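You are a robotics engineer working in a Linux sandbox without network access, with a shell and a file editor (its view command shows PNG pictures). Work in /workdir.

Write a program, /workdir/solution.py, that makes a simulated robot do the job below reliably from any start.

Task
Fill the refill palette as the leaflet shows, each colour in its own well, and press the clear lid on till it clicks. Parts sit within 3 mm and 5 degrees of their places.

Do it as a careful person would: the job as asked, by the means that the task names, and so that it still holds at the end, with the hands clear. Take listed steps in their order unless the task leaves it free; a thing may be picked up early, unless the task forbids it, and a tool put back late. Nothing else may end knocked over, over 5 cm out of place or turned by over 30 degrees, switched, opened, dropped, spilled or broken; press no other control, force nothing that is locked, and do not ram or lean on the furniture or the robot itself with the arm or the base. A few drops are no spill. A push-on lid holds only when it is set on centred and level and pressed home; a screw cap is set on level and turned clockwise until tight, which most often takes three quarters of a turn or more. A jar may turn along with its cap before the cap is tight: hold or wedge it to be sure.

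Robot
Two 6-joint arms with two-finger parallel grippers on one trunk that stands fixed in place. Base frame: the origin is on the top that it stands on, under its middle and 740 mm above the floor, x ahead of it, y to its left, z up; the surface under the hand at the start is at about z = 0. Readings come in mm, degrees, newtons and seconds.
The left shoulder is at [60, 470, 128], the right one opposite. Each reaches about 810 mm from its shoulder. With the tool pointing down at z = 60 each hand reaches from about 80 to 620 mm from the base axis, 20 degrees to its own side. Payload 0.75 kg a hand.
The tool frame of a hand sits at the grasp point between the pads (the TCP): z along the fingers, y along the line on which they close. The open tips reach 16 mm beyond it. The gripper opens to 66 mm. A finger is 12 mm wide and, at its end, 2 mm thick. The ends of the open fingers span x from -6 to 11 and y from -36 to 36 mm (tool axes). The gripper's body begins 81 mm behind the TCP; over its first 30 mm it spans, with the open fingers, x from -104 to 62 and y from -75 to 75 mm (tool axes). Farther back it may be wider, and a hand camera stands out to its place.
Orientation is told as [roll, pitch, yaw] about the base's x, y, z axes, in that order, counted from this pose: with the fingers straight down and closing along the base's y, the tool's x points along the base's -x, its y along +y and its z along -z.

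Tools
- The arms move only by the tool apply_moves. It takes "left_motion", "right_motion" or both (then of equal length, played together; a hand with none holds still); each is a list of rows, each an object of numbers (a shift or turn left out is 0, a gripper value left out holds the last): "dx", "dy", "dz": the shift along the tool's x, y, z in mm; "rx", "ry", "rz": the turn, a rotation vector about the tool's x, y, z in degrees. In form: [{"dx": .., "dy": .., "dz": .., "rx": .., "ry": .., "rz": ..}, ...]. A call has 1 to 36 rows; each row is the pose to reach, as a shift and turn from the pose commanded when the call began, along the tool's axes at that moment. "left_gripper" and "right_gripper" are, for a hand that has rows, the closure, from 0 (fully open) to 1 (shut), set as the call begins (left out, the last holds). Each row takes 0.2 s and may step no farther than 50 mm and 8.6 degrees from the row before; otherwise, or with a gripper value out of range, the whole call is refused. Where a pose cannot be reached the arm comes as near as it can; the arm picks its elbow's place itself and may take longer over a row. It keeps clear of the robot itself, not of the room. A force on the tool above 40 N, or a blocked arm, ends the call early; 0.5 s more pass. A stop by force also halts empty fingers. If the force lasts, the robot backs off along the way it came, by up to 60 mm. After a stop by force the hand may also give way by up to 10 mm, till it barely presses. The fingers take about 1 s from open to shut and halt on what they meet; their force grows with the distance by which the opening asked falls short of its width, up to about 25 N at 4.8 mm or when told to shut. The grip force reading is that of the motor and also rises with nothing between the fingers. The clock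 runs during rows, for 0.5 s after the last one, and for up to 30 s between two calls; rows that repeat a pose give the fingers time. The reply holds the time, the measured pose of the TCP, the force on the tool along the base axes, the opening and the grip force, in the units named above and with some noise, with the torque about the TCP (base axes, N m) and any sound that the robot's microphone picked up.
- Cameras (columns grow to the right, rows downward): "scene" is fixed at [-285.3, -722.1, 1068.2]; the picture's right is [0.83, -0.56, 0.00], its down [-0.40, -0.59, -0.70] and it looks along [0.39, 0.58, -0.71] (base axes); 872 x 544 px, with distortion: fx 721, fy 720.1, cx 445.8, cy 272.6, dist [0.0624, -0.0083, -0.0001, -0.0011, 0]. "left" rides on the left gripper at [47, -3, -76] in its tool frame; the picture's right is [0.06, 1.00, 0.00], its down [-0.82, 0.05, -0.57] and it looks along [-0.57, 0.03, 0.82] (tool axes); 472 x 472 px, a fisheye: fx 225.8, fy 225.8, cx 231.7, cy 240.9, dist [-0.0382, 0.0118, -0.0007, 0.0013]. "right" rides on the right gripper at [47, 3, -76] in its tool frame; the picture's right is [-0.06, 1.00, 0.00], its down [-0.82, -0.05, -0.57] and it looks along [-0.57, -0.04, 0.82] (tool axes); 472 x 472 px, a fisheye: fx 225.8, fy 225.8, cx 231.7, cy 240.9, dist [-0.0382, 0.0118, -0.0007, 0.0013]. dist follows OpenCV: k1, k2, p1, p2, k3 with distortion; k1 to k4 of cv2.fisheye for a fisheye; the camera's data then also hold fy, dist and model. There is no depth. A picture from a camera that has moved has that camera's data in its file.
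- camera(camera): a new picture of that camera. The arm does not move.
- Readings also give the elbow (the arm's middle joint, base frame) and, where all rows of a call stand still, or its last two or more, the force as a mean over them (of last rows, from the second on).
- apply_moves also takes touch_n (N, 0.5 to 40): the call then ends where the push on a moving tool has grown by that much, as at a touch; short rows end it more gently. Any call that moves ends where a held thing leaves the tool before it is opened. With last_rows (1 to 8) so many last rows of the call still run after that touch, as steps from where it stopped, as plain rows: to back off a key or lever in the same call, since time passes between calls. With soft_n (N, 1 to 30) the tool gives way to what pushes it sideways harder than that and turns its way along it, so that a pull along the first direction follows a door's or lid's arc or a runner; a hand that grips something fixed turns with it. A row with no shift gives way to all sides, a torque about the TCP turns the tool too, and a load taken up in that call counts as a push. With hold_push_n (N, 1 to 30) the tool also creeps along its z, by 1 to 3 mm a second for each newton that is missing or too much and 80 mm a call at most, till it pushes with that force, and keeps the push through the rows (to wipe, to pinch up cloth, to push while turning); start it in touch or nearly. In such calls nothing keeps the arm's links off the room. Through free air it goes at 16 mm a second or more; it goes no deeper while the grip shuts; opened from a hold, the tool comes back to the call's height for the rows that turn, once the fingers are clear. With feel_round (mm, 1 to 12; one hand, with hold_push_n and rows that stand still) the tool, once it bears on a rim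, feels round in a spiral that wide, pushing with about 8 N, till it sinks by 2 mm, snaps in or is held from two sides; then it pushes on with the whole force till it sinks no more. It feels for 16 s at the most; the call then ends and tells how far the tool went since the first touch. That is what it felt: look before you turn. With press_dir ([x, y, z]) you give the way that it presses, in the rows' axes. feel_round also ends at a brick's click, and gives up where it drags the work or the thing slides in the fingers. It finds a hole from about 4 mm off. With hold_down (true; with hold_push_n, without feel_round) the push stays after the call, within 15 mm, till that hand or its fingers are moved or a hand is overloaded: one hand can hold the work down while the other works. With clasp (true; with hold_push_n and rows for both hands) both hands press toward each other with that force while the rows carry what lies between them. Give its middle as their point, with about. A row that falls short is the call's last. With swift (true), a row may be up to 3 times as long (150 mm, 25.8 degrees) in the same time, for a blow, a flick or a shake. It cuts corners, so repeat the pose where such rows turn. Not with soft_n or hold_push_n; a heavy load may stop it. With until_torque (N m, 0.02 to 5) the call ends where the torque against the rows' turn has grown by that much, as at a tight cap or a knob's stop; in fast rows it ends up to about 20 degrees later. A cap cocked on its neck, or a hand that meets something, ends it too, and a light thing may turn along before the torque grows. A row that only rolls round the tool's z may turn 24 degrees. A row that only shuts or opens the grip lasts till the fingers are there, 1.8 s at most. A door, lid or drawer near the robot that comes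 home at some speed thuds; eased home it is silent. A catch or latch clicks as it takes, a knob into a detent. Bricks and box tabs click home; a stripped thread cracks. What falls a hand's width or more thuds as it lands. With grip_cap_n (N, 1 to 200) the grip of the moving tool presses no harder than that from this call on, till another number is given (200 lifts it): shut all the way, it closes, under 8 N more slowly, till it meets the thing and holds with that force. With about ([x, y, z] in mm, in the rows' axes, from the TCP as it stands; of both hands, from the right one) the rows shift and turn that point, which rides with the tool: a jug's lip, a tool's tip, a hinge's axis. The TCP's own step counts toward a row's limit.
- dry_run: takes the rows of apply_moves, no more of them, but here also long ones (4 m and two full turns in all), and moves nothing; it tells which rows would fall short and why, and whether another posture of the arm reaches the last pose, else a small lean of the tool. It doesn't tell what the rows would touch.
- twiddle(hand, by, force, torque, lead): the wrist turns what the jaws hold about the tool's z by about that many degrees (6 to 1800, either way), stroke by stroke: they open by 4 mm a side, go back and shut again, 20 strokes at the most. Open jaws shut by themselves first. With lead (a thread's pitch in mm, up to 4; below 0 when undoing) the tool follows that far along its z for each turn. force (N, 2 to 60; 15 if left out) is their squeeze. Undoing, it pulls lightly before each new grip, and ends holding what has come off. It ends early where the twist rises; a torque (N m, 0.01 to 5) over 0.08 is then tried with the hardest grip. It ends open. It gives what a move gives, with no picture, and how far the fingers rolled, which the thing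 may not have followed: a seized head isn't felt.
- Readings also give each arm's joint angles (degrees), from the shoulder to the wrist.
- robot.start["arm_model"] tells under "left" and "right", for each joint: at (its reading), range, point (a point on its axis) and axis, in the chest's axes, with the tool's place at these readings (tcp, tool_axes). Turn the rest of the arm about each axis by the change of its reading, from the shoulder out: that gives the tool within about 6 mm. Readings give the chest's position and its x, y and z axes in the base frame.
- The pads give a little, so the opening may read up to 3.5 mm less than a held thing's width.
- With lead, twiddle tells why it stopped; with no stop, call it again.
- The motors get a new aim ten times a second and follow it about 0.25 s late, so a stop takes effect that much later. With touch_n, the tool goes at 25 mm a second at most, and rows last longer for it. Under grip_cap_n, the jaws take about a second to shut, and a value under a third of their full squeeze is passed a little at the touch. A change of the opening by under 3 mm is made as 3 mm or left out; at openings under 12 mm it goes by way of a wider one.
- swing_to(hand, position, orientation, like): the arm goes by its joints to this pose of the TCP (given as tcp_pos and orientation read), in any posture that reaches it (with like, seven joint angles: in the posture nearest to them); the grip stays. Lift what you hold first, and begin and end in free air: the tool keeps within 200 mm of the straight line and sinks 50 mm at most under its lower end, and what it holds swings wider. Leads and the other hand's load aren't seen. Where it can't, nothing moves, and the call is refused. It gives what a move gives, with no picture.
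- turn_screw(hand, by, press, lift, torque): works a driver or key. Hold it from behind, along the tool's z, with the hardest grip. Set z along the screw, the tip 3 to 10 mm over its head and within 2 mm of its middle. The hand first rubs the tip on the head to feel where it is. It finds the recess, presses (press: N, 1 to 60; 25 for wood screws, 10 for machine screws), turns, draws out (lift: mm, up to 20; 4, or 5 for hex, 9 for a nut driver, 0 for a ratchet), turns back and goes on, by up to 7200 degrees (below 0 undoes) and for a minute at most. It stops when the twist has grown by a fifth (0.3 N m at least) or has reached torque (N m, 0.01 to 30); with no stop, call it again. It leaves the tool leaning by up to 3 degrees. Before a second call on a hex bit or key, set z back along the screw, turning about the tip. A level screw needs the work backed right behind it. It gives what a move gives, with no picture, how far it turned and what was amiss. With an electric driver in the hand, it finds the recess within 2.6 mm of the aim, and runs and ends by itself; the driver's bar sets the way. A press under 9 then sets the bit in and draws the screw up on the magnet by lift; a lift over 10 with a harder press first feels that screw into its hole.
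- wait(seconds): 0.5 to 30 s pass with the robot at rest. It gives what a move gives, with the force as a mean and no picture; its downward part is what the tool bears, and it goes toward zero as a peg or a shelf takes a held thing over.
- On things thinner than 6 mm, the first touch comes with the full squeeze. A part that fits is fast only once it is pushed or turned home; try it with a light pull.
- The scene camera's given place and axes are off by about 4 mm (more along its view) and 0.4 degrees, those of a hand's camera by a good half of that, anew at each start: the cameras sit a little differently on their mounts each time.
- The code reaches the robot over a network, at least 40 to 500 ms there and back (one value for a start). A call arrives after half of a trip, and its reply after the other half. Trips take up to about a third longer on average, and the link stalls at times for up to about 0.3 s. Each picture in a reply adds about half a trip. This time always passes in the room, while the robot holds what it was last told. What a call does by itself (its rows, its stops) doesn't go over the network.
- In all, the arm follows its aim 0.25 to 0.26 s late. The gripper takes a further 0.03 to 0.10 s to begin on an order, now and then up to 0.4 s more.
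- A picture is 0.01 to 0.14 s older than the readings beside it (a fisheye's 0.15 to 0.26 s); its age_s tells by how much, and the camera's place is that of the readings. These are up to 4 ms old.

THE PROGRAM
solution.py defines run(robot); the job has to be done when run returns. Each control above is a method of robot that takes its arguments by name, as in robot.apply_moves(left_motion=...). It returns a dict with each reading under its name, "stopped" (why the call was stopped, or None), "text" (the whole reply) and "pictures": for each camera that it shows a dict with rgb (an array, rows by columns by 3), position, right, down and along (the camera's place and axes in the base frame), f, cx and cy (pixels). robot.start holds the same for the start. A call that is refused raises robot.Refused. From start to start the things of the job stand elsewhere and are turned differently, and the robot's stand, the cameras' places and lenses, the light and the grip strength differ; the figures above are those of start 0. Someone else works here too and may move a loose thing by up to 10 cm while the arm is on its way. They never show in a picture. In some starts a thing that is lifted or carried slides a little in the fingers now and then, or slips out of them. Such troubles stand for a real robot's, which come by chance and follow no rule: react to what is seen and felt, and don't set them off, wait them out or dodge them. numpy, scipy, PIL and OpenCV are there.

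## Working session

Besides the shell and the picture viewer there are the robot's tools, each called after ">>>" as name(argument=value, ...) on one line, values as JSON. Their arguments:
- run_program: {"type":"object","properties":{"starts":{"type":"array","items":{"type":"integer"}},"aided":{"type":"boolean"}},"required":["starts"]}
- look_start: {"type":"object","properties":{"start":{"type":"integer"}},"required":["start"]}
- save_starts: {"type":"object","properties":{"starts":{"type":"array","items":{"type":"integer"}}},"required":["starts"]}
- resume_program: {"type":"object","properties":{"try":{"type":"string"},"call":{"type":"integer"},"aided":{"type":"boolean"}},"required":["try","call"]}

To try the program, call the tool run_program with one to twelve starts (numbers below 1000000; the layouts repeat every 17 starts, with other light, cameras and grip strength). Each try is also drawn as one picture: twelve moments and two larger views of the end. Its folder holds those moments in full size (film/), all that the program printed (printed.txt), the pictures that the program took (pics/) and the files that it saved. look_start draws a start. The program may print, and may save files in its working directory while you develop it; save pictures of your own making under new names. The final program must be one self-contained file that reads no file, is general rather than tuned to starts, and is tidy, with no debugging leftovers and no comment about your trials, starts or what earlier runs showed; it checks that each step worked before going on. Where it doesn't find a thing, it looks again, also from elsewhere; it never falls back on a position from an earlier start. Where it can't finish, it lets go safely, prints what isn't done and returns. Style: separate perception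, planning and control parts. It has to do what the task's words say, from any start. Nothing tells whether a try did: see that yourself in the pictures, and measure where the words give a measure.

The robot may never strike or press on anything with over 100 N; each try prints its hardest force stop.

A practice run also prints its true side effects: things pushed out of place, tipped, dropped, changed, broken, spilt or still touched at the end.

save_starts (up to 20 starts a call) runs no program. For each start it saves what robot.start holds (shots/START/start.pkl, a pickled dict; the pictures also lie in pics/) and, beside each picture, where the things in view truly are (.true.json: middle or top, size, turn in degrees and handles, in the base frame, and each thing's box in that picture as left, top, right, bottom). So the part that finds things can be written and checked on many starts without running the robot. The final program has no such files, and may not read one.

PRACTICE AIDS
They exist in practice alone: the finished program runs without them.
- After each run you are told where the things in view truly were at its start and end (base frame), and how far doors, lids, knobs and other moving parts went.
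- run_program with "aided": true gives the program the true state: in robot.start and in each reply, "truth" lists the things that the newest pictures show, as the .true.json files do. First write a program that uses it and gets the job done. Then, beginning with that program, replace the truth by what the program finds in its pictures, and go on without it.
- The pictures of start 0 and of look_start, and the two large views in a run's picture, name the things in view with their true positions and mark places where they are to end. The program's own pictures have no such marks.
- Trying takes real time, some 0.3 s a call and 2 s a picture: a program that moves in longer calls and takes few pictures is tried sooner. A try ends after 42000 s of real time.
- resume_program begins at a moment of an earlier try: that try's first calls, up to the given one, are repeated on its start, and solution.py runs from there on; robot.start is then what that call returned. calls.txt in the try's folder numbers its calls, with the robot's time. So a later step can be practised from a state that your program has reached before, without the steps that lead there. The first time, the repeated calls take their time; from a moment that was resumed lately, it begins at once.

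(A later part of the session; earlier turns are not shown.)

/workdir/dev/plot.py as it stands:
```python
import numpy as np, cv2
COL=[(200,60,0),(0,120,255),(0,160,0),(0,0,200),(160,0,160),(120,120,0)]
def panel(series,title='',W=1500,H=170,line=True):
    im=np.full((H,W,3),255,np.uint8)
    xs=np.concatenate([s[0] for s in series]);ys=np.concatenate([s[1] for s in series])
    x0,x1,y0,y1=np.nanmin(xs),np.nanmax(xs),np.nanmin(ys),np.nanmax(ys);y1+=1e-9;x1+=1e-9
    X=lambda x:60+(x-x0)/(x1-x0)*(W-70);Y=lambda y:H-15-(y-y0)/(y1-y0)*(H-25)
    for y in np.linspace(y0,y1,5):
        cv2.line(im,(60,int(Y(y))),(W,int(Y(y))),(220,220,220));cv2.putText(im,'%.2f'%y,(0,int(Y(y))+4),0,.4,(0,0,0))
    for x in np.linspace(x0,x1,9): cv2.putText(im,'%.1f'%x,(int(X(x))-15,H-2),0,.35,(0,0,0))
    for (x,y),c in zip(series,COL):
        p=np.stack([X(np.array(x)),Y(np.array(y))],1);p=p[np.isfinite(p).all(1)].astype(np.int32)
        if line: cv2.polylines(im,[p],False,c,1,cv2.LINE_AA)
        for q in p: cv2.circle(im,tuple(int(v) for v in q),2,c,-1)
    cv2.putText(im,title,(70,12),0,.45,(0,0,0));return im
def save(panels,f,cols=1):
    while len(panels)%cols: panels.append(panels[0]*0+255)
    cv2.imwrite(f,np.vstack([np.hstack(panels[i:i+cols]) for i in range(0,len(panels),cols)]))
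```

```bash
cd /workdir && cat dev/cam0.py dev/kin0.py dev/base1.py dev/head1.py dev/sheet.py
```

```text
import numpy as np, cv2, pickle
from scipy.spatial.transform import Rotation as Rot
from scipy.optimize import least_squares
from scipy.ndimage import map_coordinates, gaussian_filter
class Cam:
    def __init__(s,p):
        s.rgb=p['rgb']; s.f=np.array([p['f'],p.get('fy',p['f'])]); s.c=np.array([p['cx'],p['cy']]); s.k=np.array(p['dist']); s.fish=p['model']=='fisheye'
        R=np.array([p['right'],p['down'],p['along']]).T; u,_,v=np.linalg.svd(R); s.T=np.eye(4); s.T[:3,:3]=u@v; s.T[:3,3]=p['position']
    def proj(s,P):
        P=np.asarray(P,float)
        if s.fish:
            r=np.hypot(P[...,0],P[...,1])+1e-12; t=np.arctan2(r,P[...,2]); t2=t*t; k=s.k
            return P[...,:2]*(t*(1+t2*(k[0]+t2*(k[1]+t2*(k[2]+t2*k[3]))))/r)[...,None]*s.f+s.c
        x=P[...,0]/P[...,2];y=P[...,1]/P[...,2];r2=x*x+y*y;k=s.k;g=1+r2*(k[0]+r2*(k[1]+r2*k[4]))
        return np.stack([x*g+2*k[2]*x*y+k[3]*(r2+2*x*x),y*g+k[2]*(r2+2*y*y)+2*k[3]*x*y],-1)*s.f+s.c
    def ray(s,uv):
        q=(np.asarray(uv,float)-s.c)/s.f
        if s.fish:
            d=np.linalg.norm(q,axis=-1)+1e-12;t=d.copy();k=s.k
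            for _ in range(8):
                t2=t*t;t=d/(1+t2*(k[0]+t2*(k[1]+t2*(k[2]+t2*k[3]))))
            return np.concatenate([q*(np.sin(t)/d)[...,None],np.cos(t)[...,None]],-1)
        x=q.copy()
        for _ in range(8): x=x+(q-(s.proj(np.concatenate([x,np.ones_like(x[...,:1])],-1))-s.c)/s.f)
        v=np.concatenate([x,np.ones_like(x[...,:1])],-1); return v/np.linalg.norm(v,axis=-1,keepdims=True)
def tf(T,P): return np.asarray(P,float)@T[:3,:3].T+T[:3,3]
def inv(T): return np.linalg.inv(T)
def planar(x,y,yaw,z=0):
    T=np.eye(4);T[:3,:3]=Rot.from_euler('z',yaw,degrees=True).as_matrix();T[:3,3]=x,y,z;return T
def se3(v):
    T=np.eye(4);T[:3,:3]=Rot.from_rotvec(v[3:],degrees=True).as_matrix();T[:3,3]=v[:3];return T
def vec(T): return np.r_[T[:3,3],Rot.from_matrix(T[:3,:3]).as_rotvec(degrees=True)]
def rect(cam,Tco,z,hx,hy,res):
    xs=np.arange(-hx,hx+1e-6,res);ys=np.arange(hy,-hy-1e-6,-res);X,Y=np.meshgrid(xs,ys)
    uv=cam.proj(tf(Tco,np.stack([X,Y,np.full_like(X,z)],-1))).astype(np.float32)
    return cv2.remap(cam.rgb,uv[...,0],uv[...,1],cv2.INTER_CUBIC)
R0=np.diag([-1.,1,-1])
def toolT(rep,h):
    T=np.eye(4);T[:3,:3]=Rot.from_euler('xyz',rep[h+'_orientation'],degrees=True).as_matrix()@R0;T[:3,3]=rep[h+'_tcp_pos'];return T
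def gam(im,g=0.55): return (255*(im/255.)**g).astype(np.uint8)
from cam0 import *
class Kin:
    def __init__(s,start,h):
        m=start['arm_model'][h]; idx=[0,1,3,4,5,6]
        s.q0=np.array(m['at'])[idx]; s.ax=np.array(m['axis'])[idx]; s.ax/=np.linalg.norm(s.ax,axis=1,keepdims=True); s.pt=np.array(m['point'])[idx]
        s.C=np.eye(4); s.C[:3,:3]=np.array(start['chest axes']).T; s.C[:3,3]=start['chest position']
        s.M=np.eye(4); u,_,v=np.linalg.svd(np.array(m['tool_axes']).T); s.M[:3,:3]=u@v; s.M[:3,3]=m['tcp']; s.idx=idx
    def fk(s,q,jac=False):
        T=s.C.copy(); A=[];P=[]
        for a,p,d in zip(s.ax,s.pt,q-s.q0):
            A.append(T[:3,:3]@a);P.append(tf(T,p))
            E=np.eye(4);E[:3,:3]=cv2.Rodrigues(a*np.radians(d))[0];E[:3,3]=p-E[:3,:3]@p;T=T@E
        T=T@s.M
        if jac:
            A=np.array(A);return T,np.vstack([np.radians(np.cross(A,T[:3,3]-np.array(P))).T,A.T])
        return T
    def ik(s,T,q):
        q=np.array(q,float)
        for _ in range(20):
            F,J=s.fk(q,True);e=np.r_[T[:3,3]-F[:3,3],Rot.from_matrix(T[:3,:3]@F[:3,:3].T).as_rotvec(degrees=True)]
            d=np.linalg.solve(J,e);q+=d
            if np.abs(d).max()<1e-4:break
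        return q
import numpy as np, pickle, time
from scipy.spatial.transform import Rotation as Rot
R0=np.diag([-1.,1,-1])
LOG=[]
def pose(p,o):
    T=np.eye(4);T[:3,:3]=Rot.from_euler('xyz',o,degrees=True).as_matrix()@R0;T[:3,3]=p;return T
def vec(T): return np.r_[T[:3,3],Rot.from_matrix(T[:3,:3]).as_rotvec(degrees=True)]
def se3(v):
    T=np.eye(4);T[:3,:3]=Rot.from_rotvec(v[3:],degrees=True).as_matrix();T[:3,3]=v[:3];return T
inv=np.linalg.inv
class Bot:
    def __init__(s,robot):
        s.r=robot; s.last=robot.start; s.cmd={}; s.rec('start',{},robot.start)
        s.cmd={h:s.pose(h) for h in ('left','right')}
    def rec(s,name,kw,rep):
        rep=dict(rep); rep['cmd']={h:T.copy() for h,T in s.cmd.items()}
        LOG.append((name,kw,rep))
    def call(s,name,**kw):
        rep=getattr(s.r,name)(**kw); s.rec(name,kw,rep)
        if 'left_tcp_pos' in rep: s.last=rep
        if rep['stopped']: print('STOP',rep['stopped'])
        return rep
    def pose(s,h): return pose(s.last[h+'_tcp_pos'],s.last[h+'_orientation'])
    def swing(s,h,p,o):
        s.cmd[h]=pose(p,o)
        return s.call('swing_to',hand=h,position=[float(x) for x in p],orientation=[float(x) for x in o])
    def path(s,h,Ts,grip=None,**kw):
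        I=inv(s.cmd[h]); rows=[dict(zip(('dx','dy','dz','rx','ry','rz'),map(float,vec(I@T)))) for T in Ts]
        s.cmd[h]=Ts[-1].copy()
        if grip is not None: kw[h+'_gripper']=grip
        return s.call('apply_moves',**{h+'_motion':rows},**kw)
    def to(s,h,T,step=30,hold=0,**kw):
        v=vec(inv(s.cmd[h])@T); n=int(max(1,np.ceil(np.linalg.norm(v[:3])/step),np.ceil(np.linalg.norm(v[3:])/8)))
        return s.path(h,[s.cmd[h]@se3(v*(i+1)/n) for i in range(n)]+[T]*hold,**kw)
    def by(s,h,d,**kw):
        T=s.cmd[h].copy();T[:3,3]+=d;return s.to(h,T,**kw)
    def pic(s,h): return s.call('camera',camera=h)
    def wait(s,t=0.5): return s.call('wait',seconds=t)
    def save(s):
        pickle.dump(LOG,open('log.pkl','wb'))
def truth(rep,name):
    for t in rep['truth']:
        if name in t['name']: return t
import numpy as np, pickle, time
from scipy.spatial.transform import Rotation as Rot
R0=np.diag([-1.,1,-1])
LOG=[]
def pose(p,o):
    T=np.eye(4);T[:3,:3]=Rot.from_euler('xyz',o,degrees=True).as_matrix()@R0;T[:3,3]=p;return T
def vec(T): return np.r_[T[:3,3],Rot.from_matrix(T[:3,:3]).as_rotvec(degrees=True)]
def se3(v):
    T=np.eye(4);T[:3,:3]=Rot.from_rotvec(v[3:],degrees=True).as_matrix();T[:3,3]=v[:3];return T
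inv=np.linalg.inv
class Bot:
    def __init__(s,robot):
        s.r=robot; s.last=robot.start; s.cmd={}; s.rec('start',{},robot.start)
        s.cmd={h:s.pose(h) for h in ('left','right')}
    def rec(s,name,kw,rep):
        rep=dict(rep); rep['cmd']={h:T.copy() for h,T in s.cmd.items()}
        LOG.append((name,kw,rep))
    def call(s,name,**kw):
        rep=getattr(s.r,name)(**kw); s.rec(name,kw,rep)
        if 'left_tcp_pos' in rep: s.last=rep
        if rep['stopped']: print('STOP',rep['stopped'])
        return rep
    def pose(s,h): return pose(s.last[h+'_tcp_pos'],s.last[h+'_orientation'])
    def swing(s,h,p,o):
        s.cmd[h]=pose(p,o)
        return s.call('swing_to',hand=h,position=[float(x) for x in p],orientation=[float(x) for x in o])
    def path(s,h,Ts,grip=None,**kw):
        I=inv(s.cmd[h]); rows=[dict(zip(('dx','dy','dz','rx','ry','rz'),map(float,vec(I@T)))) for T in Ts]
        s.cmd[h]=Ts[-1].copy()
        if grip is not None: kw[h+'_gripper']=grip
        return s.call('apply_moves',**{h+'_motion':rows},**kw)
    def to(s,h,T,step=30,hold=0,**kw):
        v=vec(inv(s.cmd[h])@T); n=int(max(1,np.ceil(np.linalg.norm(v[:3])/step),np.ceil(np.linalg.norm(v[3:])/8)))
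        return s.path(h,[s.cmd[h]@se3(v*(i+1)/n) for i in range(n)]+[T]*hold,**kw)
    def by(s,h,d,**kw):
        T=s.cmd[h].copy();T[:3,3]+=d;return s.to(h,T,**kw)
    def pic(s,h): return s.call('camera',camera=h)
    def wait(s,t=0.5): return s.call('wait',seconds=t)
    def save(s):
        pickle.dump(LOG,open('log.pkl','wb'))
def truth(rep,name):
    for t in rep['truth']:
        if name in t['name']: return t
import cv2
def tf(T,P): return np.asarray(P,float)@T[:3,:3].T+T[:3,3]
class Kin:
    def __init__(s,start,h):
        m=start['arm_model'][h]; idx=[0,1,3,4,5,6]
        s.q0=np.array(m['at'])[idx]; s.ax=np.array(m['axis'])[idx]; s.ax/=np.linalg.norm(s.ax,axis=1,keepdims=True); s.pt=np.array(m['point'])[idx]
        s.C=np.eye(4); s.C[:3,:3]=np.array(start['chest axes']).T; s.C[:3,3]=start['chest position']
        s.M=np.eye(4); u,_,v=np.linalg.svd(np.array(m['tool_axes']).T); s.M[:3,:3]=u@v; s.M[:3,3]=m['tcp']; s.idx=idx
    def fk(s,q,jac=False):
        T=s.C.copy(); A=[];P=[]
        for a,p,d in zip(s.ax,s.pt,q-s.q0):
            A.append(T[:3,:3]@a);P.append(tf(T,p))
            E=np.eye(4);E[:3,:3]=cv2.Rodrigues(a*np.radians(d))[0];E[:3,3]=p-E[:3,:3]@p;T=T@E
        T=T@s.M
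        if jac:
            A=np.array(A);return T,np.vstack([np.radians(np.cross(A,T[:3,3]-np.array(P))).T,A.T])
        return T
    def ik(s,T,q):
        q=np.array(q,float)
        for _ in range(20):
            F,J=s.fk(q,True);e=np.r_[T[:3,3]-F[:3,3],Rot.from_matrix(T[:3,:3]@F[:3,:3].T).as_rotvec(degrees=True)]
            d=np.linalg.solve(J,e);q+=d
            if np.abs(d).max()<1e-4:break
        return q
import sys,cv2,numpy as np
def sheet(files,out,cols=3,scale=1.0,crop=None):
    ims=[]
    for f in files:
        im=cv2.imread(f) if isinstance(f,str) else f
        if crop: im=im[crop[1]:crop[3],crop[0]:crop[2]]
        im=cv2.resize(im,None,fx=scale,fy=scale,interpolation=cv2.INTER_CUBIC if scale>1 else cv2.INTER_AREA)
        if isinstance(f,str): cv2.putText(im,f.split('/')[-1][:-4],(5,15),0,0.5,(0,255,255),1)
        ims.append(im)
    H=max(i.shape[0] for i in ims);W=max(i.shape[1] for i in ims)
    ims=[cv2.copyMakeBorder(i,0,H-i.shape[0],0,W-i.shape[1],0) for i in ims]
    while len(ims)%cols: ims.append(ims[0]*0)
    cv2.imwrite(out,np.vstack([np.hstack(ims[j:j+cols]) for j in range(0,len(ims),cols)]))
if __name__=='__main__':
    sheet(sys.argv[4:],sys.argv[1],int(sys.argv[2]),float(sys.argv[3]))
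```

View /workdir/start0/pics/000_scene.png

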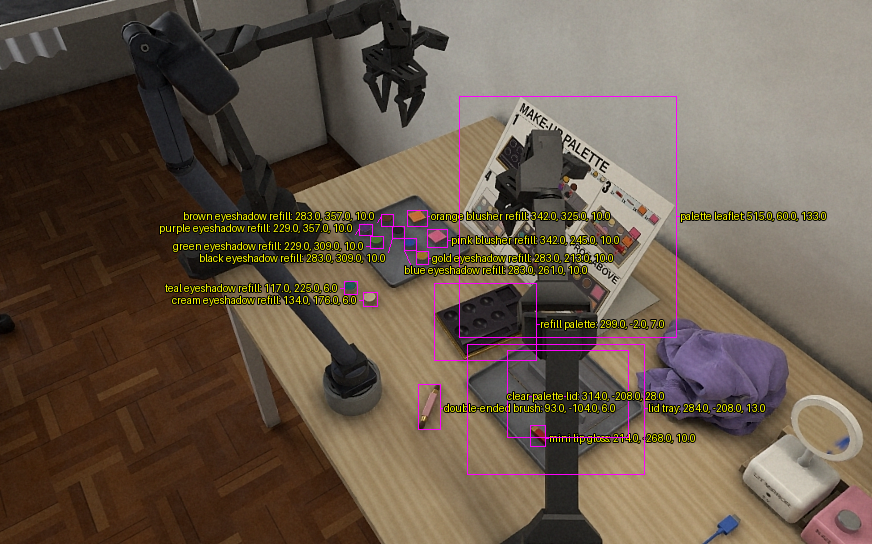

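```bash
cd /workdir && cat dev/t2.py dev/t5.py dev/t6.py; ls runs/*/pics | head -120
```

```text
from cam0 import *
import sys
from sheet import sheet
L=pickle.load(open('../runs/003_start1/log.pkl','rb'))
P=planar(252,33,-76)
names=['a','b','hb','r','x0','x1','x2','y0','y1','sx','sy0','sy1','sh','ly','lh','l0','l1','g0','g1']
G=dict(a=85,b=58,hb=8,r=13.7,x0=-65,x1=-25,x2=15,y0=39,y1=-4,sx=59,sy0=38,sy1=-4,sh=16.7,ly=-44,lh=6.7,l0=-80,l1=18,g0=24,g1=80)
def seg(p,q,n,m=0.1):
    t=np.linspace(m,1-m,n)[:,None];p=np.array(p,float);q=np.array(q,float);d=(q-p)/np.linalg.norm(q-p)
    return p+(q-p)*t,np.tile([d[1],-d[0],0],(n,1))
def box(x0,x1,y0,y1,z,nx,ny,m=0.1):
    c=[(x0,y0,z),(x1,y0,z),(x1,y1,z),(x0,y1,z)]
    S=[seg(c[i],c[(i+1)%4],(nx,ny)[i%2],m) for i in range(4)]
    return np.vstack([s[0] for s in S]),np.vstack([s[1] for s in S])
def model(G,C):
    out=[]
    p,n=box(-G['a'],G['a'],-G['b'],G['b'],14,40,28,0.03); side=((C-p)*n).sum(1)>0; p[side,2]=G['hb']; out.append((p,n,0))
    p,n=box(-90,90,-63,63,G['hb'],40,28,0.03); side=((C-p)*n).sum(1)>0; p[side,2]=0; out.append((p,n,1))
    t=np.linspace(0,2*np.pi,32,endpoint=False);n=np.stack([np.cos(t),np.sin(t),0*t],1)
    for x in ('x0','x1','x2'):
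        for y in ('y0','y1'): out.append((np.array([G[x],G[y],14])+n*G['r'],n,2))
    for y in ('sy0','sy1'): out.append((*box(G['sx']-G['sh'],G['sx']+G['sh'],G[y]-G['sh'],G[y]+G['sh'],14,8,8),3))
    out.append((*box(G['l0'],G['l1'],G['ly']-G['lh'],G['ly']+G['lh'],14,20,3,.2),3))
    out.append((*box(G['g0'],G['g1'],G['ly']-G['lh'],G['ly']+G['lh'],14,12,3,.2),3))
    return np.vstack([o[0] for o in out]),np.vstack([o[1] for o in out]),np.concatenate([[o[2]]*len(o[0]) for o in out])
def fmask(h):
    ims=[r['pictures'][h]['rgb'] for n,kw,r in L if n=='camera' and kw['camera']==h]+[L[0][2]['pictures'][h]['rgb']]
    m=cv2.GaussianBlur(np.max(ims,0).max(2),(0,0),1)<70
    return cv2.dilate(m.astype(np.uint8),np.ones((9,9)))>0
M={h:fmask(h) for h in ('left','right')}
def measure(c,T,G,rng,mask):
    C=inv(T)[:3,3];p,n,k=model(G,C)
    t=np.cross([0,0,1],n)
    u=c.proj(tf(T,p));d=c.proj(tf(T,p+t*0.1))-u;d/=np.linalg.norm(d,axis=1,keepdims=True);nn=np.stack([d[:,1],-d[:,0]],1)
    nn*=np.sign(((c.proj(tf(T,p+n*.1))-u)*nn).sum(1))[:,None]
    s=np.arange(-rng-1,rng+1.01,0.25)
    prof=0
    for o in (-1,0,1):
        q=u[:,None]+nn[:,None]*s[None,:,None]+d[:,None]*o
        prof=prof+np.stack([map_coordinates(c.img[...,j],[q[...,1],q[...,0]],order=1,mode='nearest') for j in range(3)],-1)/3
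    g=prof[:,4:]-prof[:,:-4];s=s[2:-2]
    sc=g.mean(2)
    sc=np.where((k==0)[:,None],g[...,0],sc)
    sc=np.where((k==1)[:,None],g[...,2],sc)
    if rng>6: sc=np.where((k==1)[:,None],0,sc)
    j=np.clip(sc.argmax(1),1,len(s)-2);i=np.arange(len(j));a,b,cc=sc[i,j-1],sc[i,j],sc[i,j+1]
    off=s[j]+0.25*np.clip(0.5*(a-cc)/(a-2*b+cc-1e-9),-1,1)
    e=u+nn*off[:,None]
    ok=(b>2.0)&(np.abs(off)<rng)
    for w in (u,e):
        ui=np.clip(np.round(w).astype(int),0,471);ok&=~mask[ui[:,1],ui[:,0]]
    if rng>6: ok&=k==0
    # ledge visible only
    back=((C-p)*n).sum(1); ok&=~((k==1)&(back<0)&(-back/(C[2]-14)*(14-G['hb'])>90-G['a']-1.5))
    far=back<0
    ok&=~((k==3)&~far)
    return e,nn,ok,k
V=[]
for i,(n,kw,r) in enumerate(L):
    if n=='camera' and i in (3,6,8,10,12,14,16,29,31):
        h=kw['camera'];c=Cam(r['pictures'][h]);c.img=cv2.GaussianBlur(c.rgb.astype(np.float32),(0,0),0.6);c.h=h;c.i=i
        T=inv(c.T)@P
        for rng in (35,25,15,8,4,3,3):
            e,nn,ok,k=measure(c,T,G,rng,M[h]);p,_,_=model(G,inv(T)[:3,3])
            f=lambda v:np.r_[((c.proj(tf(se3(v)@T,p))-e)*nn).sum(1)[ok],v*0.1]
            T=se3(least_squares(f,np.zeros(6),loss='cauchy',f_scale=max(.7,rng/3)).x)@T
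        V.append([c,T])
for rng in (4,3,2,2):
    ms=[measure(c,T,G,rng,M[c.h]) for c,T in V]
    def f(x):
        g=dict(zip(names,x));o=[]
        for j,((c,T),(e,nn,ok,k)) in enumerate(zip(V,ms)):
            p,_,_=model(g,inv(T)[:3,3]);o.append(((c.proj(tf(se3(x[len(names)+6*j:][:6])@T,p))-e)*nn).sum(1)[ok])
        return np.concatenate(o)
    s=least_squares(f,np.r_[[G[n] for n in names],np.zeros(6*len(V))],loss='cauchy',f_scale=0.4)
    G=dict(zip(names,s.x))
    for j in range(len(V)): V[j][1]=se3(s.x[len(names)+6*j:][:6])@V[j][1]
    print({k:round(float(v),2) for k,v in G.items()},np.median(np.abs(s.fun)))
ims=[]
for c,T in V:
    print(c.i,c.h,'read-true cam',np.round(vec(inv(P@inv(T))@c.T),2))
    im=cv2.resize(gam(c.rgb)[...,::-1],None,fx=2,fy=2,interpolation=cv2.INTER_CUBIC)
    e,nn,ok,k=measure(c,T,G,2,M[c.h]);p,_,_=model(G,inv(T)[:3,3]);u=c.proj(tf(T,p))
    res=((u-e)*nn).sum(1); print('   ',[ (int((ok&(k==j)).sum()),round(float(np.median(res[ok&(k==j)])),2)) for j in range(4) if (ok&(k==j)).any()])
    for a,o in zip(u,ok): cv2.circle(im,tuple(int(x) for x in (a*2+.5)*16),16,(0,255,0) if o else (0,0,255),-1,cv2.LINE_AA,4)
    ims.append(im[:720,100:820])
sheet(ims,'../tmp/a.png',3,.9)
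sheet([gam(rect(c,T,14,95,68,0.2))[...,::-1] for c,T in V[:2]+V[4:5]+V[7:8]],'../tmp/b.png',2,1)
pickle.dump([(c.i,T) for c,T in V],open('t2.pkl','wb'))
from kin0 import *
from sheet import sheet
np.set_printoptions(precision=2,suppress=True,linewidth=200)
V=[]
for s in range(17):
    st=pickle.load(open(f'../shots/{s}/start.pkl','rb'))
    for h in ('left','right'):
        c=Cam(st['pictures'][h]);V.append((c,inv(toolT(st,h))@c.T,st[h+'_opening'],2*s+(h=='right')))
        if s<3: print(s,h,vec(V[-1][1]),c.f,c.c)
L=pickle.load(open('../runs/004_start1/log.pkl','rb'))
for i,(n,kw,r) in enumerate(L[:30]):
    if n=='camera':
        h=kw['camera'];c=Cam(r['pictures'][h]);o=last[h+'_opening']
        if o>5: V.append((c,V[2+(h=='right')][1],o,2+(h=='right')))
    else: last=r
for c,*_ in V: c.img=cv2.GaussianBlur(c.rgb.astype(np.float32).mean(2),(0,0),0.6)
# D -> A -> B -> C ; y is outward offset from the inner face
X=np.array([13,14,-10, 11,0.5,16, 11,0,16, 1.5,0,16, -7,0,-20.])
def pts(X,o):
    D,A2,A,B,C=X.reshape(5,3);P=[];N=[]
    for s in (-1,1):
        for p,q,n in ((D,A2,12),(A,B,8),(B,C,14)):
            t=np.linspace(.15,.85,n)[:,None];w=(p+(q-p)*t+[0,o/2,0])*[1,s,1];P.append(w);N.append(np.tile((q-p)*[1,s,1]*s/np.linalg.norm(q-p),(n,1)))
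    return np.vstack(P),np.vstack(N)
def measure(c,T,p,t,rng):
    u=c.proj(tf(T,p));d=c.proj(tf(T,p+t*0.1))-u;d/=np.linalg.norm(d,axis=1,keepdims=True);nn=np.stack([-d[:,1],d[:,0]],1)
    s=np.arange(-rng-1,rng+1.01,0.25);prof=0
    for o in (-1,0,1):
        q=u[:,None]+nn[:,None]*s[None,:,None]+d[:,None]*o
        prof=prof+map_coordinates(c.img,[q[...,1],q[...,0]],order=1,mode='nearest')/3
    sc=prof[:,4:]-prof[:,:-4];s=s[2:-2]
    j=np.clip(sc.argmax(1),1,len(s)-2);i=np.arange(len(j));a,b,cc=sc[i,j-1],sc[i,j],sc[i,j+1]
    off=s[j]+0.25*np.clip(0.5*(a-cc)/(a-2*b+cc-1e-9),-1,1)
    return u+nn*off[:,None],nn,(b>10)&(abs(off)<rng)
M=np.zeros((34,6));bias=0
free=[0,1,3,4,6,8,9,11,12,13]
from scipy.sparse import lil_matrix
for rng in (10,6,3,2):
    ms=[measure(c,inv(se3(M[k])@T),*pts(X,o),rng) for c,T,o,k in V]
    def unpack(x):
        Y=X.copy();Y[free]=x[:10];Y[5]=Y[8];return Y,x[10],x[11:].reshape(34,6)
    def f(x):
        Y,b,M=unpack(x);out=[]
        for (c,T,o,k),(e,nn,ok) in zip(V,ms):
            Tm=T.copy();Tm[:3,:3]=se3(M[k])[:3,:3]@T[:3,:3];Tm[:3,3]+=M[k,:3]
            out.append((((c.proj(tf(inv(Tm),pts(Y,o)[0]))-e)*nn).sum(1)+b)[ok])
        return np.concatenate(out+[(M*[.2,.2,.2,1.2,1.2,1.2]).ravel()*.5])
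    x0=np.r_[X[free],bias,(M if rng==10 else M2).ravel()]
    S=lil_matrix((len(f(x0)),len(x0)),dtype=int);r=0
    for (c,T,o,k),(e,nn,ok) in zip(V,ms):
        S[r:r+ok.sum(),:11]=1;S[r:r+ok.sum(),11+6*k:17+6*k]=1;r+=ok.sum()
    for j in range(204):S[r+j,11+j]=1
    s=least_squares(f,x0,loss='soft_l1',f_scale=.3,jac_sparsity=S,max_nfev=60)
    X,bias,M2=unpack(s.x)
    for c,T,o,k in V:
        Tm=T.copy();Tm[:3,:3]=se3(M2[k])[:3,:3]@T[:3,:3];Tm[:3,3]+=M2[k,:3];M[k]=vec(Tm@inv(T))
    print(X.reshape(5,3).tolist(),bias,np.median(abs(s.fun)),len(s.fun))
print(M2[:6],M2.mean(0),M2.std(0))
ims=[]
for c,T,o,k in V[:4]+V[36:38]:
    im=cv2.resize(gam(c.rgb,.45)[150:350,80:390,::-1],None,fx=3,fy=3,interpolation=cv2.INTER_CUBIC);ims.append(im)
    for u in (c.proj(tf(inv(se3(M[k])@T),pts(X,o)[0]))-[80,150]+.5)*3: cv2.circle(im,(int(u[0]),int(u[1])),1,(0,0,255),-1)
sheet(ims,'../tmp/a.png',2,1)
# refit the palette geometry on good views, then track through the small-step run
from kin0 import *
import plot
from sheet import sheet
np.set_printoptions(precision=2,suppress=True,linewidth=200)
src=open('t2.py').read()
exec(src[src.index("names="):src.index("def fmask")])
exec(src[src.index("def measure"):src.index("V=[]")])
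G=dict(a=84.75,b=57.7,hb=6,r=14.2,x0=-65,x1=-25,x2=15,y0=36,y1=-7,sx=59,sy0=35.5,sy1=-7,sh=17.2,ly=-44,lh=7.2,l0=-80.2,l1=18.2,g0=23.8,g1=80.2)
L=pickle.load(open('../runs/004_start1/log.pkl','rb'))
h='left';K=Kin(L[0][2],h)
mount=inv(toolT(L[0][2],h))@Cam(L[0][2]['pictures'][h]).T
mount[:3,3]+=[-.1,-2.04,-1.48];mount[:3,:3]=se3(np.r_[0,0,0,-.52,-.1,-.32])[:3,:3]@mount[:3,:3]
def fm(c,o):
    m=np.zeros((472,472),np.uint8)
    for s in (-1,1):
        P=np.array([[11,-1,19],[-3,-1,19],[-26,3,-45],[20,70,-45],[26,40,-20],[15,13,-10]])
        P=(P+[0,o/2,0])*[1,s,1];P=np.vstack([np.linspace(P[i],P[(i+1)%6],8) for i in range(6)])
        cv2.fillPoly(m,[c.proj(tf(inv(mount),P)).astype(np.int32)],1)
    Y,X=np.mgrid[:472,:472];m[np.hypot(X-c.c[0],Y-c.c[1])>232]=1;m[400:]=1
    return m>0
P=planar(252,33,-76);D=[];E=np.eye(4);ims=[]
for i,(n,kw,r) in enumerate(L):
    if n!='camera': last=r;continue
    if i<33: continue
    c=Cam(r['pictures'][h]);c.img=cv2.GaussianBlur(c.rgb.astype(np.float32),(0,0),0.6);M=fm(c,33)
    Tr=toolT(last,h);T=inv(Tr@E@mount)@P
    for rng in ((25,15,8,4,3,2) if not D else (5,3,2,2)):
        e,nn,ok,k=measure(c,T,G,rng,M);p,_,_=model(G,inv(T)[:3,3])
        f=lambda v:np.r_[((c.proj(tf(se3(v)@T,p))-e)*nn).sum(1)[ok],v*0.05]
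        s=least_squares(f,np.zeros(6),loss='cauchy',f_scale=max(.5,rng/4));T=se3(s.x)@T
    Tt=P@inv(T)@inv(mount);E=inv(Tr)@Tt
    q=K.ik(Tr,np.array(last[h+'_joint angles'])[K.idx]);qt=K.ik(Tt,q)
    D.append(np.r_[i,Tt[:3,3]-Tr[:3,3],qt-q,q,Tt[2,3],np.median(abs(s.fun)),ok.sum()])
    if len(D)%12==1:
        im=gam(c.rgb)[...,::-1].copy();im[M]//=2
        for a in c.proj(tf(T,p))[ok]: cv2.circle(im,tuple(int(x) for x in a+.5),1,(0,255,0),-1)
        ims.append(im)
D=np.array(D);print(D[:6]);print(D[:,-3:].T)
ps=[plot.panel([(D[:,0],D[:,1+j])],'true-read '+'xyz'[j],W=900,H=140) for j in range(3)]+[plot.panel([(D[:,0],D[:,-3])],'true z',W=900,H=140)]
for j in range(6): ps+=[plot.panel([(D[:,0],D[:,4+j])],'true-read J%d'%(j+1),W=900,H=140),plot.panel([(D[:,0],D[:,10+j])],'J%d'%(j+1),W=900,H=140)]
plot.save(ps,'../tmp/a.png',2);sheet(ims,'../tmp/b.png',4,1)
runs/002_start1/pics:
000_left.json
000_left.png
000_right.json
000_right.png
000_scene.json
000_scene.png

runs/003_start1/pics:
000_left.json
000_left.png
000_right.json
000_right.png
000_scene.json
000_scene.png
003_right.json
003_right.png
006_right.json
006_right.png
009_right.json
009_right.png
011_right.json
011_right.png
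013_right.json
013_right.png
016_right.json
016_right.png
018_right.json
018_right.png
020_right.json
020_right.png
022_right.json
022_right.png
025_right.json
025_right.png
029_left.json
029_left.png
031_left.json
031_left.png
033_left.json
033_left.png
035_left.json
035_left.png
038_scene.json
038_scene.png

runs/004_start1/pics:
000_left.json
000_left.png
000_right.json
000_right.png
000_scene.json
000_scene.png
006_left.json
006_left.png
008_left.json
008_left.png
011_left.json
011_left.png
013_left.json
013_left.png
015_left.json
015_left.png
018_left.json
018_left.png
023_right.json
023_right.png
025_right.json
025_right.png
027_right.json
027_right.png
030_right.json
030_right.png
032_right.json
032_right.png
034_right.json
034_right.png
040_left.json
040_left.png
041_left.json
041_left.png
044_left.json
044_left.png
046_left.json
046_left.png
049_left.json
049_left.png
056_left.json
056_left.png
063_left.json
063_left.png
070_left.json
070_left.png
077_left.json
077_left.png
084_left.json
084_left.png
091_left.json
091_left.png
098_left.json
098_left.png
105_left.json
105_left.png
112_left.json
112_left.png
119_left.json
119_left.png
126_left.json
126_left.png
132_left.json
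132_left.png
139_left.json
139_left.png
146_left.json
146_left.png
153_left.json
153_left.png
160_left.json
160_left.png
166_left.json
```

```bash
cd /workdir && cat solution.py | tail -45; python3 -c "
import pickle,json
s=pickle.load(open('shots/0/start.pkl','rb'))
print(s.keys()); print(s['text'][:1500]); print(s['arm_model'])
print(json.dumps(json.load(open('shots/0/pics/000_scene.true.json')))[:3500])
"
```

```text
        if name in t['name']: return t
import cv2
def tf(T,P): return np.asarray(P,float)@T[:3,:3].T+T[:3,3]
class Kin:
    def __init__(s,start,h):
        m=start['arm_model'][h]; idx=[0,1,3,4,5,6]
        s.q0=np.array(m['at'])[idx]; s.ax=np.array(m['axis'])[idx]; s.ax/=np.linalg.norm(s.ax,axis=1,keepdims=True); s.pt=np.array(m['point'])[idx]
        s.C=np.eye(4); s.C[:3,:3]=np.array(start['chest axes']).T; s.C[:3,3]=start['chest position']
        s.M=np.eye(4); u,_,v=np.linalg.svd(np.array(m['tool_axes']).T); s.M[:3,:3]=u@v; s.M[:3,3]=m['tcp']; s.idx=idx
    def fk(s,q,jac=False):
        T=s.C.copy(); A=[];P=[]
        for a,p,d in zip(s.ax,s.pt,q-s.q0):
            A.append(T[:3,:3]@a);P.append(tf(T,p))
            E=np.eye(4);E[:3,:3]=cv2.Rodrigues(a*np.radians(d))[0];E[:3,3]=p-E[:3,:3]@p;T=T@E
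        T=T@s.M
        if jac:
            A=np.array(A);return T,np.vstack([np.radians(np.cross(A,T[:3,3]-np.array(P))).T,A.T])
        return T
    def ik(s,T,q):
        q=np.array(q,float)
        for _ in range(20):
            F,J=s.fk(q,True);e=np.r_[T[:3,3]-F[:3,3],Rot.from_matrix(T[:3,:3]@F[:3,:3].T).as_rotvec(degrees=True)]
            d=np.linalg.solve(J,e);q+=d
            if np.abs(d).max()<1e-4:break
        return q
def run(robot):
    b=Bot(robot); out={}
    try:
        h,p,yaw='right',[252,33,90],45
        b.swing(h,p,[0,0,yaw]); b.wait()
        G=pose(p,[0,0,yaw])
        def trial(T):
            Ts=[]
            for k in (1,1,.75,.5,.25,0,0):
                U=T.copy();U[:3,3]+=np.array([8,-8,24])*k;Ts.append(U)
            b.path(h,Ts); return vec(b.pose(h)@inv(G))[3:].tolist()+(b.pose(h)[:3,3]-G[:3,3]).tolist()
        out['rep']=[trial(G) for i in range(20)]
        for ax in range(3):
            o=[]
            for i in range(40):
                T=G.copy();T[ax,3]+=i*.25;o.append(trial(T))
            out['xyz'[ax]]=o
        out['yaw']=[trial(pose(p,[0,0,yaw+.05*i])) for i in range(40)]
    finally:
        LOG.append(('out',{},out)); b.save()
dict_keys(['stopped', 'text', 'time_s', 'left_tcp_pos', 'left_orientation', 'left_force', 'left_wrist_torque', 'left_opening', 'left_finger_force', 'left_joint angles', 'left_elbow', 'right_tcp_pos', 'right_orientation', 'right_force', 'right_wrist_torque', 'right_opening', 'right_finger_force', 'right_joint angles', 'right_elbow', 'chest position', 'chest axes', 'pictures', 'arm_model'])
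time_s: 0.0
left_tcp_pos: [291.3, 299.9, 319.8]
left_orientation: [0.3, 0.6, 0.0]
left_force: [-0.7, 0.1, 0.2]
left_wrist_torque: [-0.02, 0.0, 0.01]
left_opening: 66.1
left_finger_force: 0.0
left_joint angles: [36.3, -10.8, 0.0, 84.2, 0.1, 107.3, 36.2]
left_elbow: [61.9, 469.1, 434.0]
right_tcp_pos: [352.4, -25.2, 208.3]
right_orientation: [-1.0, 0.6, 0.3]
right_force: [0.8, -0.7, -0.3]
right_wrist_torque: [0.02, 0.02, 0.0]
right_opening: 66.1
right_finger_force: 0.0
right_joint angles: [56.7, 48.4, 0.0, 16.9, 0.0, 115.9, 56.4]
right_elbow: [205.1, -248.9, 283.0]
chest position: [0.1, 0.1, 128.0]
chest axes: [[1.0, 0.0004, 0.0], [-0.0004, 1.0, 0.0], [0.0, 0.0, 1.0]]
{'left': {'at': [36.25, -10.8, 0.0, 84.23, 0.14, 107.28, 36.18], 'range': [[-175.0, 175.0], [-104.0, 70.0], [0.0, 0.0], [2.0, 178.0], [-175.0, 175.0], [-105.0, 126.0], [-175.0, 175.0]], 'point': [[60.0, 470.0, -48.0], [60.0, 470.0, 0.0], [60.0, 470.0, 0.0], [61.8, 468.6, 305.9], [216.4, 355.3, 362.9], [293.7, 298.6, 391.4], [292.5, 299.2, 286.7]], 'axis': [[0.0, 0.0, -1.0], [0.5913, 0.8064, 0.0], [0.0, 0.0, 0.0], [0.5913, 0.8064, 0.0], [-0.7729, 0.5668, -0.2852], [0.5919, 0.806, -0.0024], [0.0114, -0.0055, 0.9999]], 'slides': [False, False, False, False, False, False, False], 'tcp': [291.5, 299.7, 191.7], 'tool_axes': [[-0.9999, 0.0012, 0.0107], [0.0013, 1.0, 0.0054], [-0.0107, 0.0055, -0.9999]]}, 'right': {'at': [56.69, 48.4, 0.0, 16.9, -0.03, 115.93, 56.39], 'range': [[-175.0, 175.0], [-104.0, 70.0], [0.0, 0.0], [2.0, 178.0], [-175.0, 175.0], [-105.0, 126.0], [-175.0, 175.0]], 'point': [[60.0, -470.0, -48.0], [60.0, -470.0, 0.0], [60.0, -470.0, 0.0], [204.9, -249.5, 154.7], [304.7, -97.6, 238.3], [354.6, -21.7, 280.0], [353.4, -23.6, 175.3]], 'axis': [[0.0, 0.0, 1.0], [-0.8358, 0.5491, 0.0], [0.0, 0.0, 0.0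], [-0.8358, 0.5491, 0.0], [0.4989, 0.7593, 0.4179], [-0.8356, 0.5493, -0.0005], [-0.0114, -0.0182, -0.9998]], 'slides': [False, False, False, False, False, False, False], 'tcp': [352.3, -25.3, 80.3], 'tool_axes': [[-0.9999, -0.0042, 0.0107], [-0.0044, 0.9998, -0.0182], [-0.0106, -0.0182, -0.9998]]}}
{"time_s": 0.0, "things": [{"name": "refill palette", "centre": [299.0, -2.0, 7.0], "size": [180.0, 126.0, 14.0], "yaw": -6.0, "tilt": 0, "foot_top_z": [0.0, 14.0], "box": [434, 283, 536, 360]}, {"name": "cream eyeshadow refill", "centre": [134.0, 176.0, 6.0], "size": [26.0, 26.0, 13.0], "yaw": 171.0, "tilt": 0, "foot_top_z": [0.0, 13.0], "box": [363, 292, 377, 306]}, {"name": "gold eyeshadow refill", "centre": [283.0, 213.0, 10.0], "size": [26.0, 26.0, 13.0], "yaw": -90.0, "tilt": 0, "foot_top_z": [4.0, 17.0], "box": [416, 251, 428, 264]}, {"name": "brown eyeshadow refill", "centre": [283.0, 357.0, 10.0], "size": [26.0, 26.0, 13.0], "yaw": -90.0, "tilt": 0, "foot_top_z": [4.0, 17.0], "box": [381, 214, 393, 226]}, {"name": "teal eyeshadow refill", "centre": [117.0, 225.0, 6.0], "size": [26.0, 26.0, 13.0], "yaw": 18.0, "tilt": 0, "foot_top_z": [0.0, 13.0], "box": [344, 281, 357, 294]}, {"name": "purple eyeshadow refill", "centre": [229.0, 357.0, 10.0], "size": [26.0, 26.0, 13.0], "yaw": -90.0, "tilt": 0, "foot_top_z": [4.0, 17.0], "box": [359, 224, 372, 235]}, {"name": "black eyeshadow refill", "centre": [283.0, 309.0, 10.0], "size": [26.0, 26.0, 13.0], "yaw": -90.0, "tilt": 0, "foot_top_z": [4.0, 17.0], "box": [392, 226, 404, 238]}, {"name": "pink blusher refill", "centre": [342.0, 245.0, 10.0], "size": [32.0, 32.0, 13.0], "yaw": -86.0, "tilt": 0, "foot_top_z": [4.0, 17.0], "box": [427, 229, 447, 247]}, {"name": "orange blusher refill", "centre": [342.0, 325.0, 10.0], "size":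 [32.0, 32.0, 13.0], "yaw": -95.0, "tilt": 0, "foot_top_z": [4.0, 17.0], "box": [407, 210, 427, 226]}, {"name": "double-ended brush", "centre": [93.0, -104.0, 6.0], "size": [96.0, 12.0, 12.0], "yaw": 38.0, "tilt": 0, "foot_top_z": [0.0, 12.0], "box": [418, 384, 440, 429]}, {"name": "mini lip gloss", "centre": [214.0, -268.0, 10.0], "size": [54.0, 12.0, 12.0], "yaw": -84.0, "tilt": 0, "foot_top_z": [4.0, 16.0], "box": [530, 425, 545, 446]}, {"name": "clear palette lid", "centre": [314.0, -208.0, 28.0], "size": [178.0, 124.0, 39.0], "yaw": -89.0, "tilt": 0, "foot_top_z": [8.0, 47.0], "box": [507, 350, 628, 437]}, {"name": "palette leaflet", "centre": [515.0, 60.0, 133.0], "size": [420.0, 193.0, 265.0], "yaw": -90.0, "tilt": 0, "foot_top_z": [0.0, 265.0], "box": [459, 96, 676, 337]}, {"name": "lid tray", "centre": [284.0, -208.0, 13.0], "size": [230.0, 220.0, 25.0], "yaw": -89.0, "tilt": 0, "foot_top_z": [0.0, 25.0], "box": [467, 344, 644, 474]}, {"name": "blue eyeshadow refill", "centre": [283.0, 261.0, 10.0], "size": [26.0, 26.0, 13.0], "yaw": -90.0, "tilt": 0, "foot_top_z": [4.0, 17.0], "box": [404, 238, 416, 250]}, {"name": "green eyeshadow refill", "centre": [229.0, 309.0, 10.0], "size": [26.0, 26.0, 13.0], "yaw": -90.0, "tilt": 0, "foot_top_z": [4.0, 17.0], "box": [370, 236, 383, 248]}]}
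```

```bash
cd /workdir && python3 dev/sheet.py tmp/a.png 4 1 runs/003_start1/pics/0{03,06,09,16,18,20,22,25}_right.png runs/003_start1/pics/0{29,31,33,35}_left.png && python3 dev/sheet.py tmp/b.png 4 1 runs/004_start1/pics/0{06,08,11,13,15,18}_left.png runs/004_start1/pics/0{23,25,27,30,32,34}_right.png
```

```text
(no output)
```

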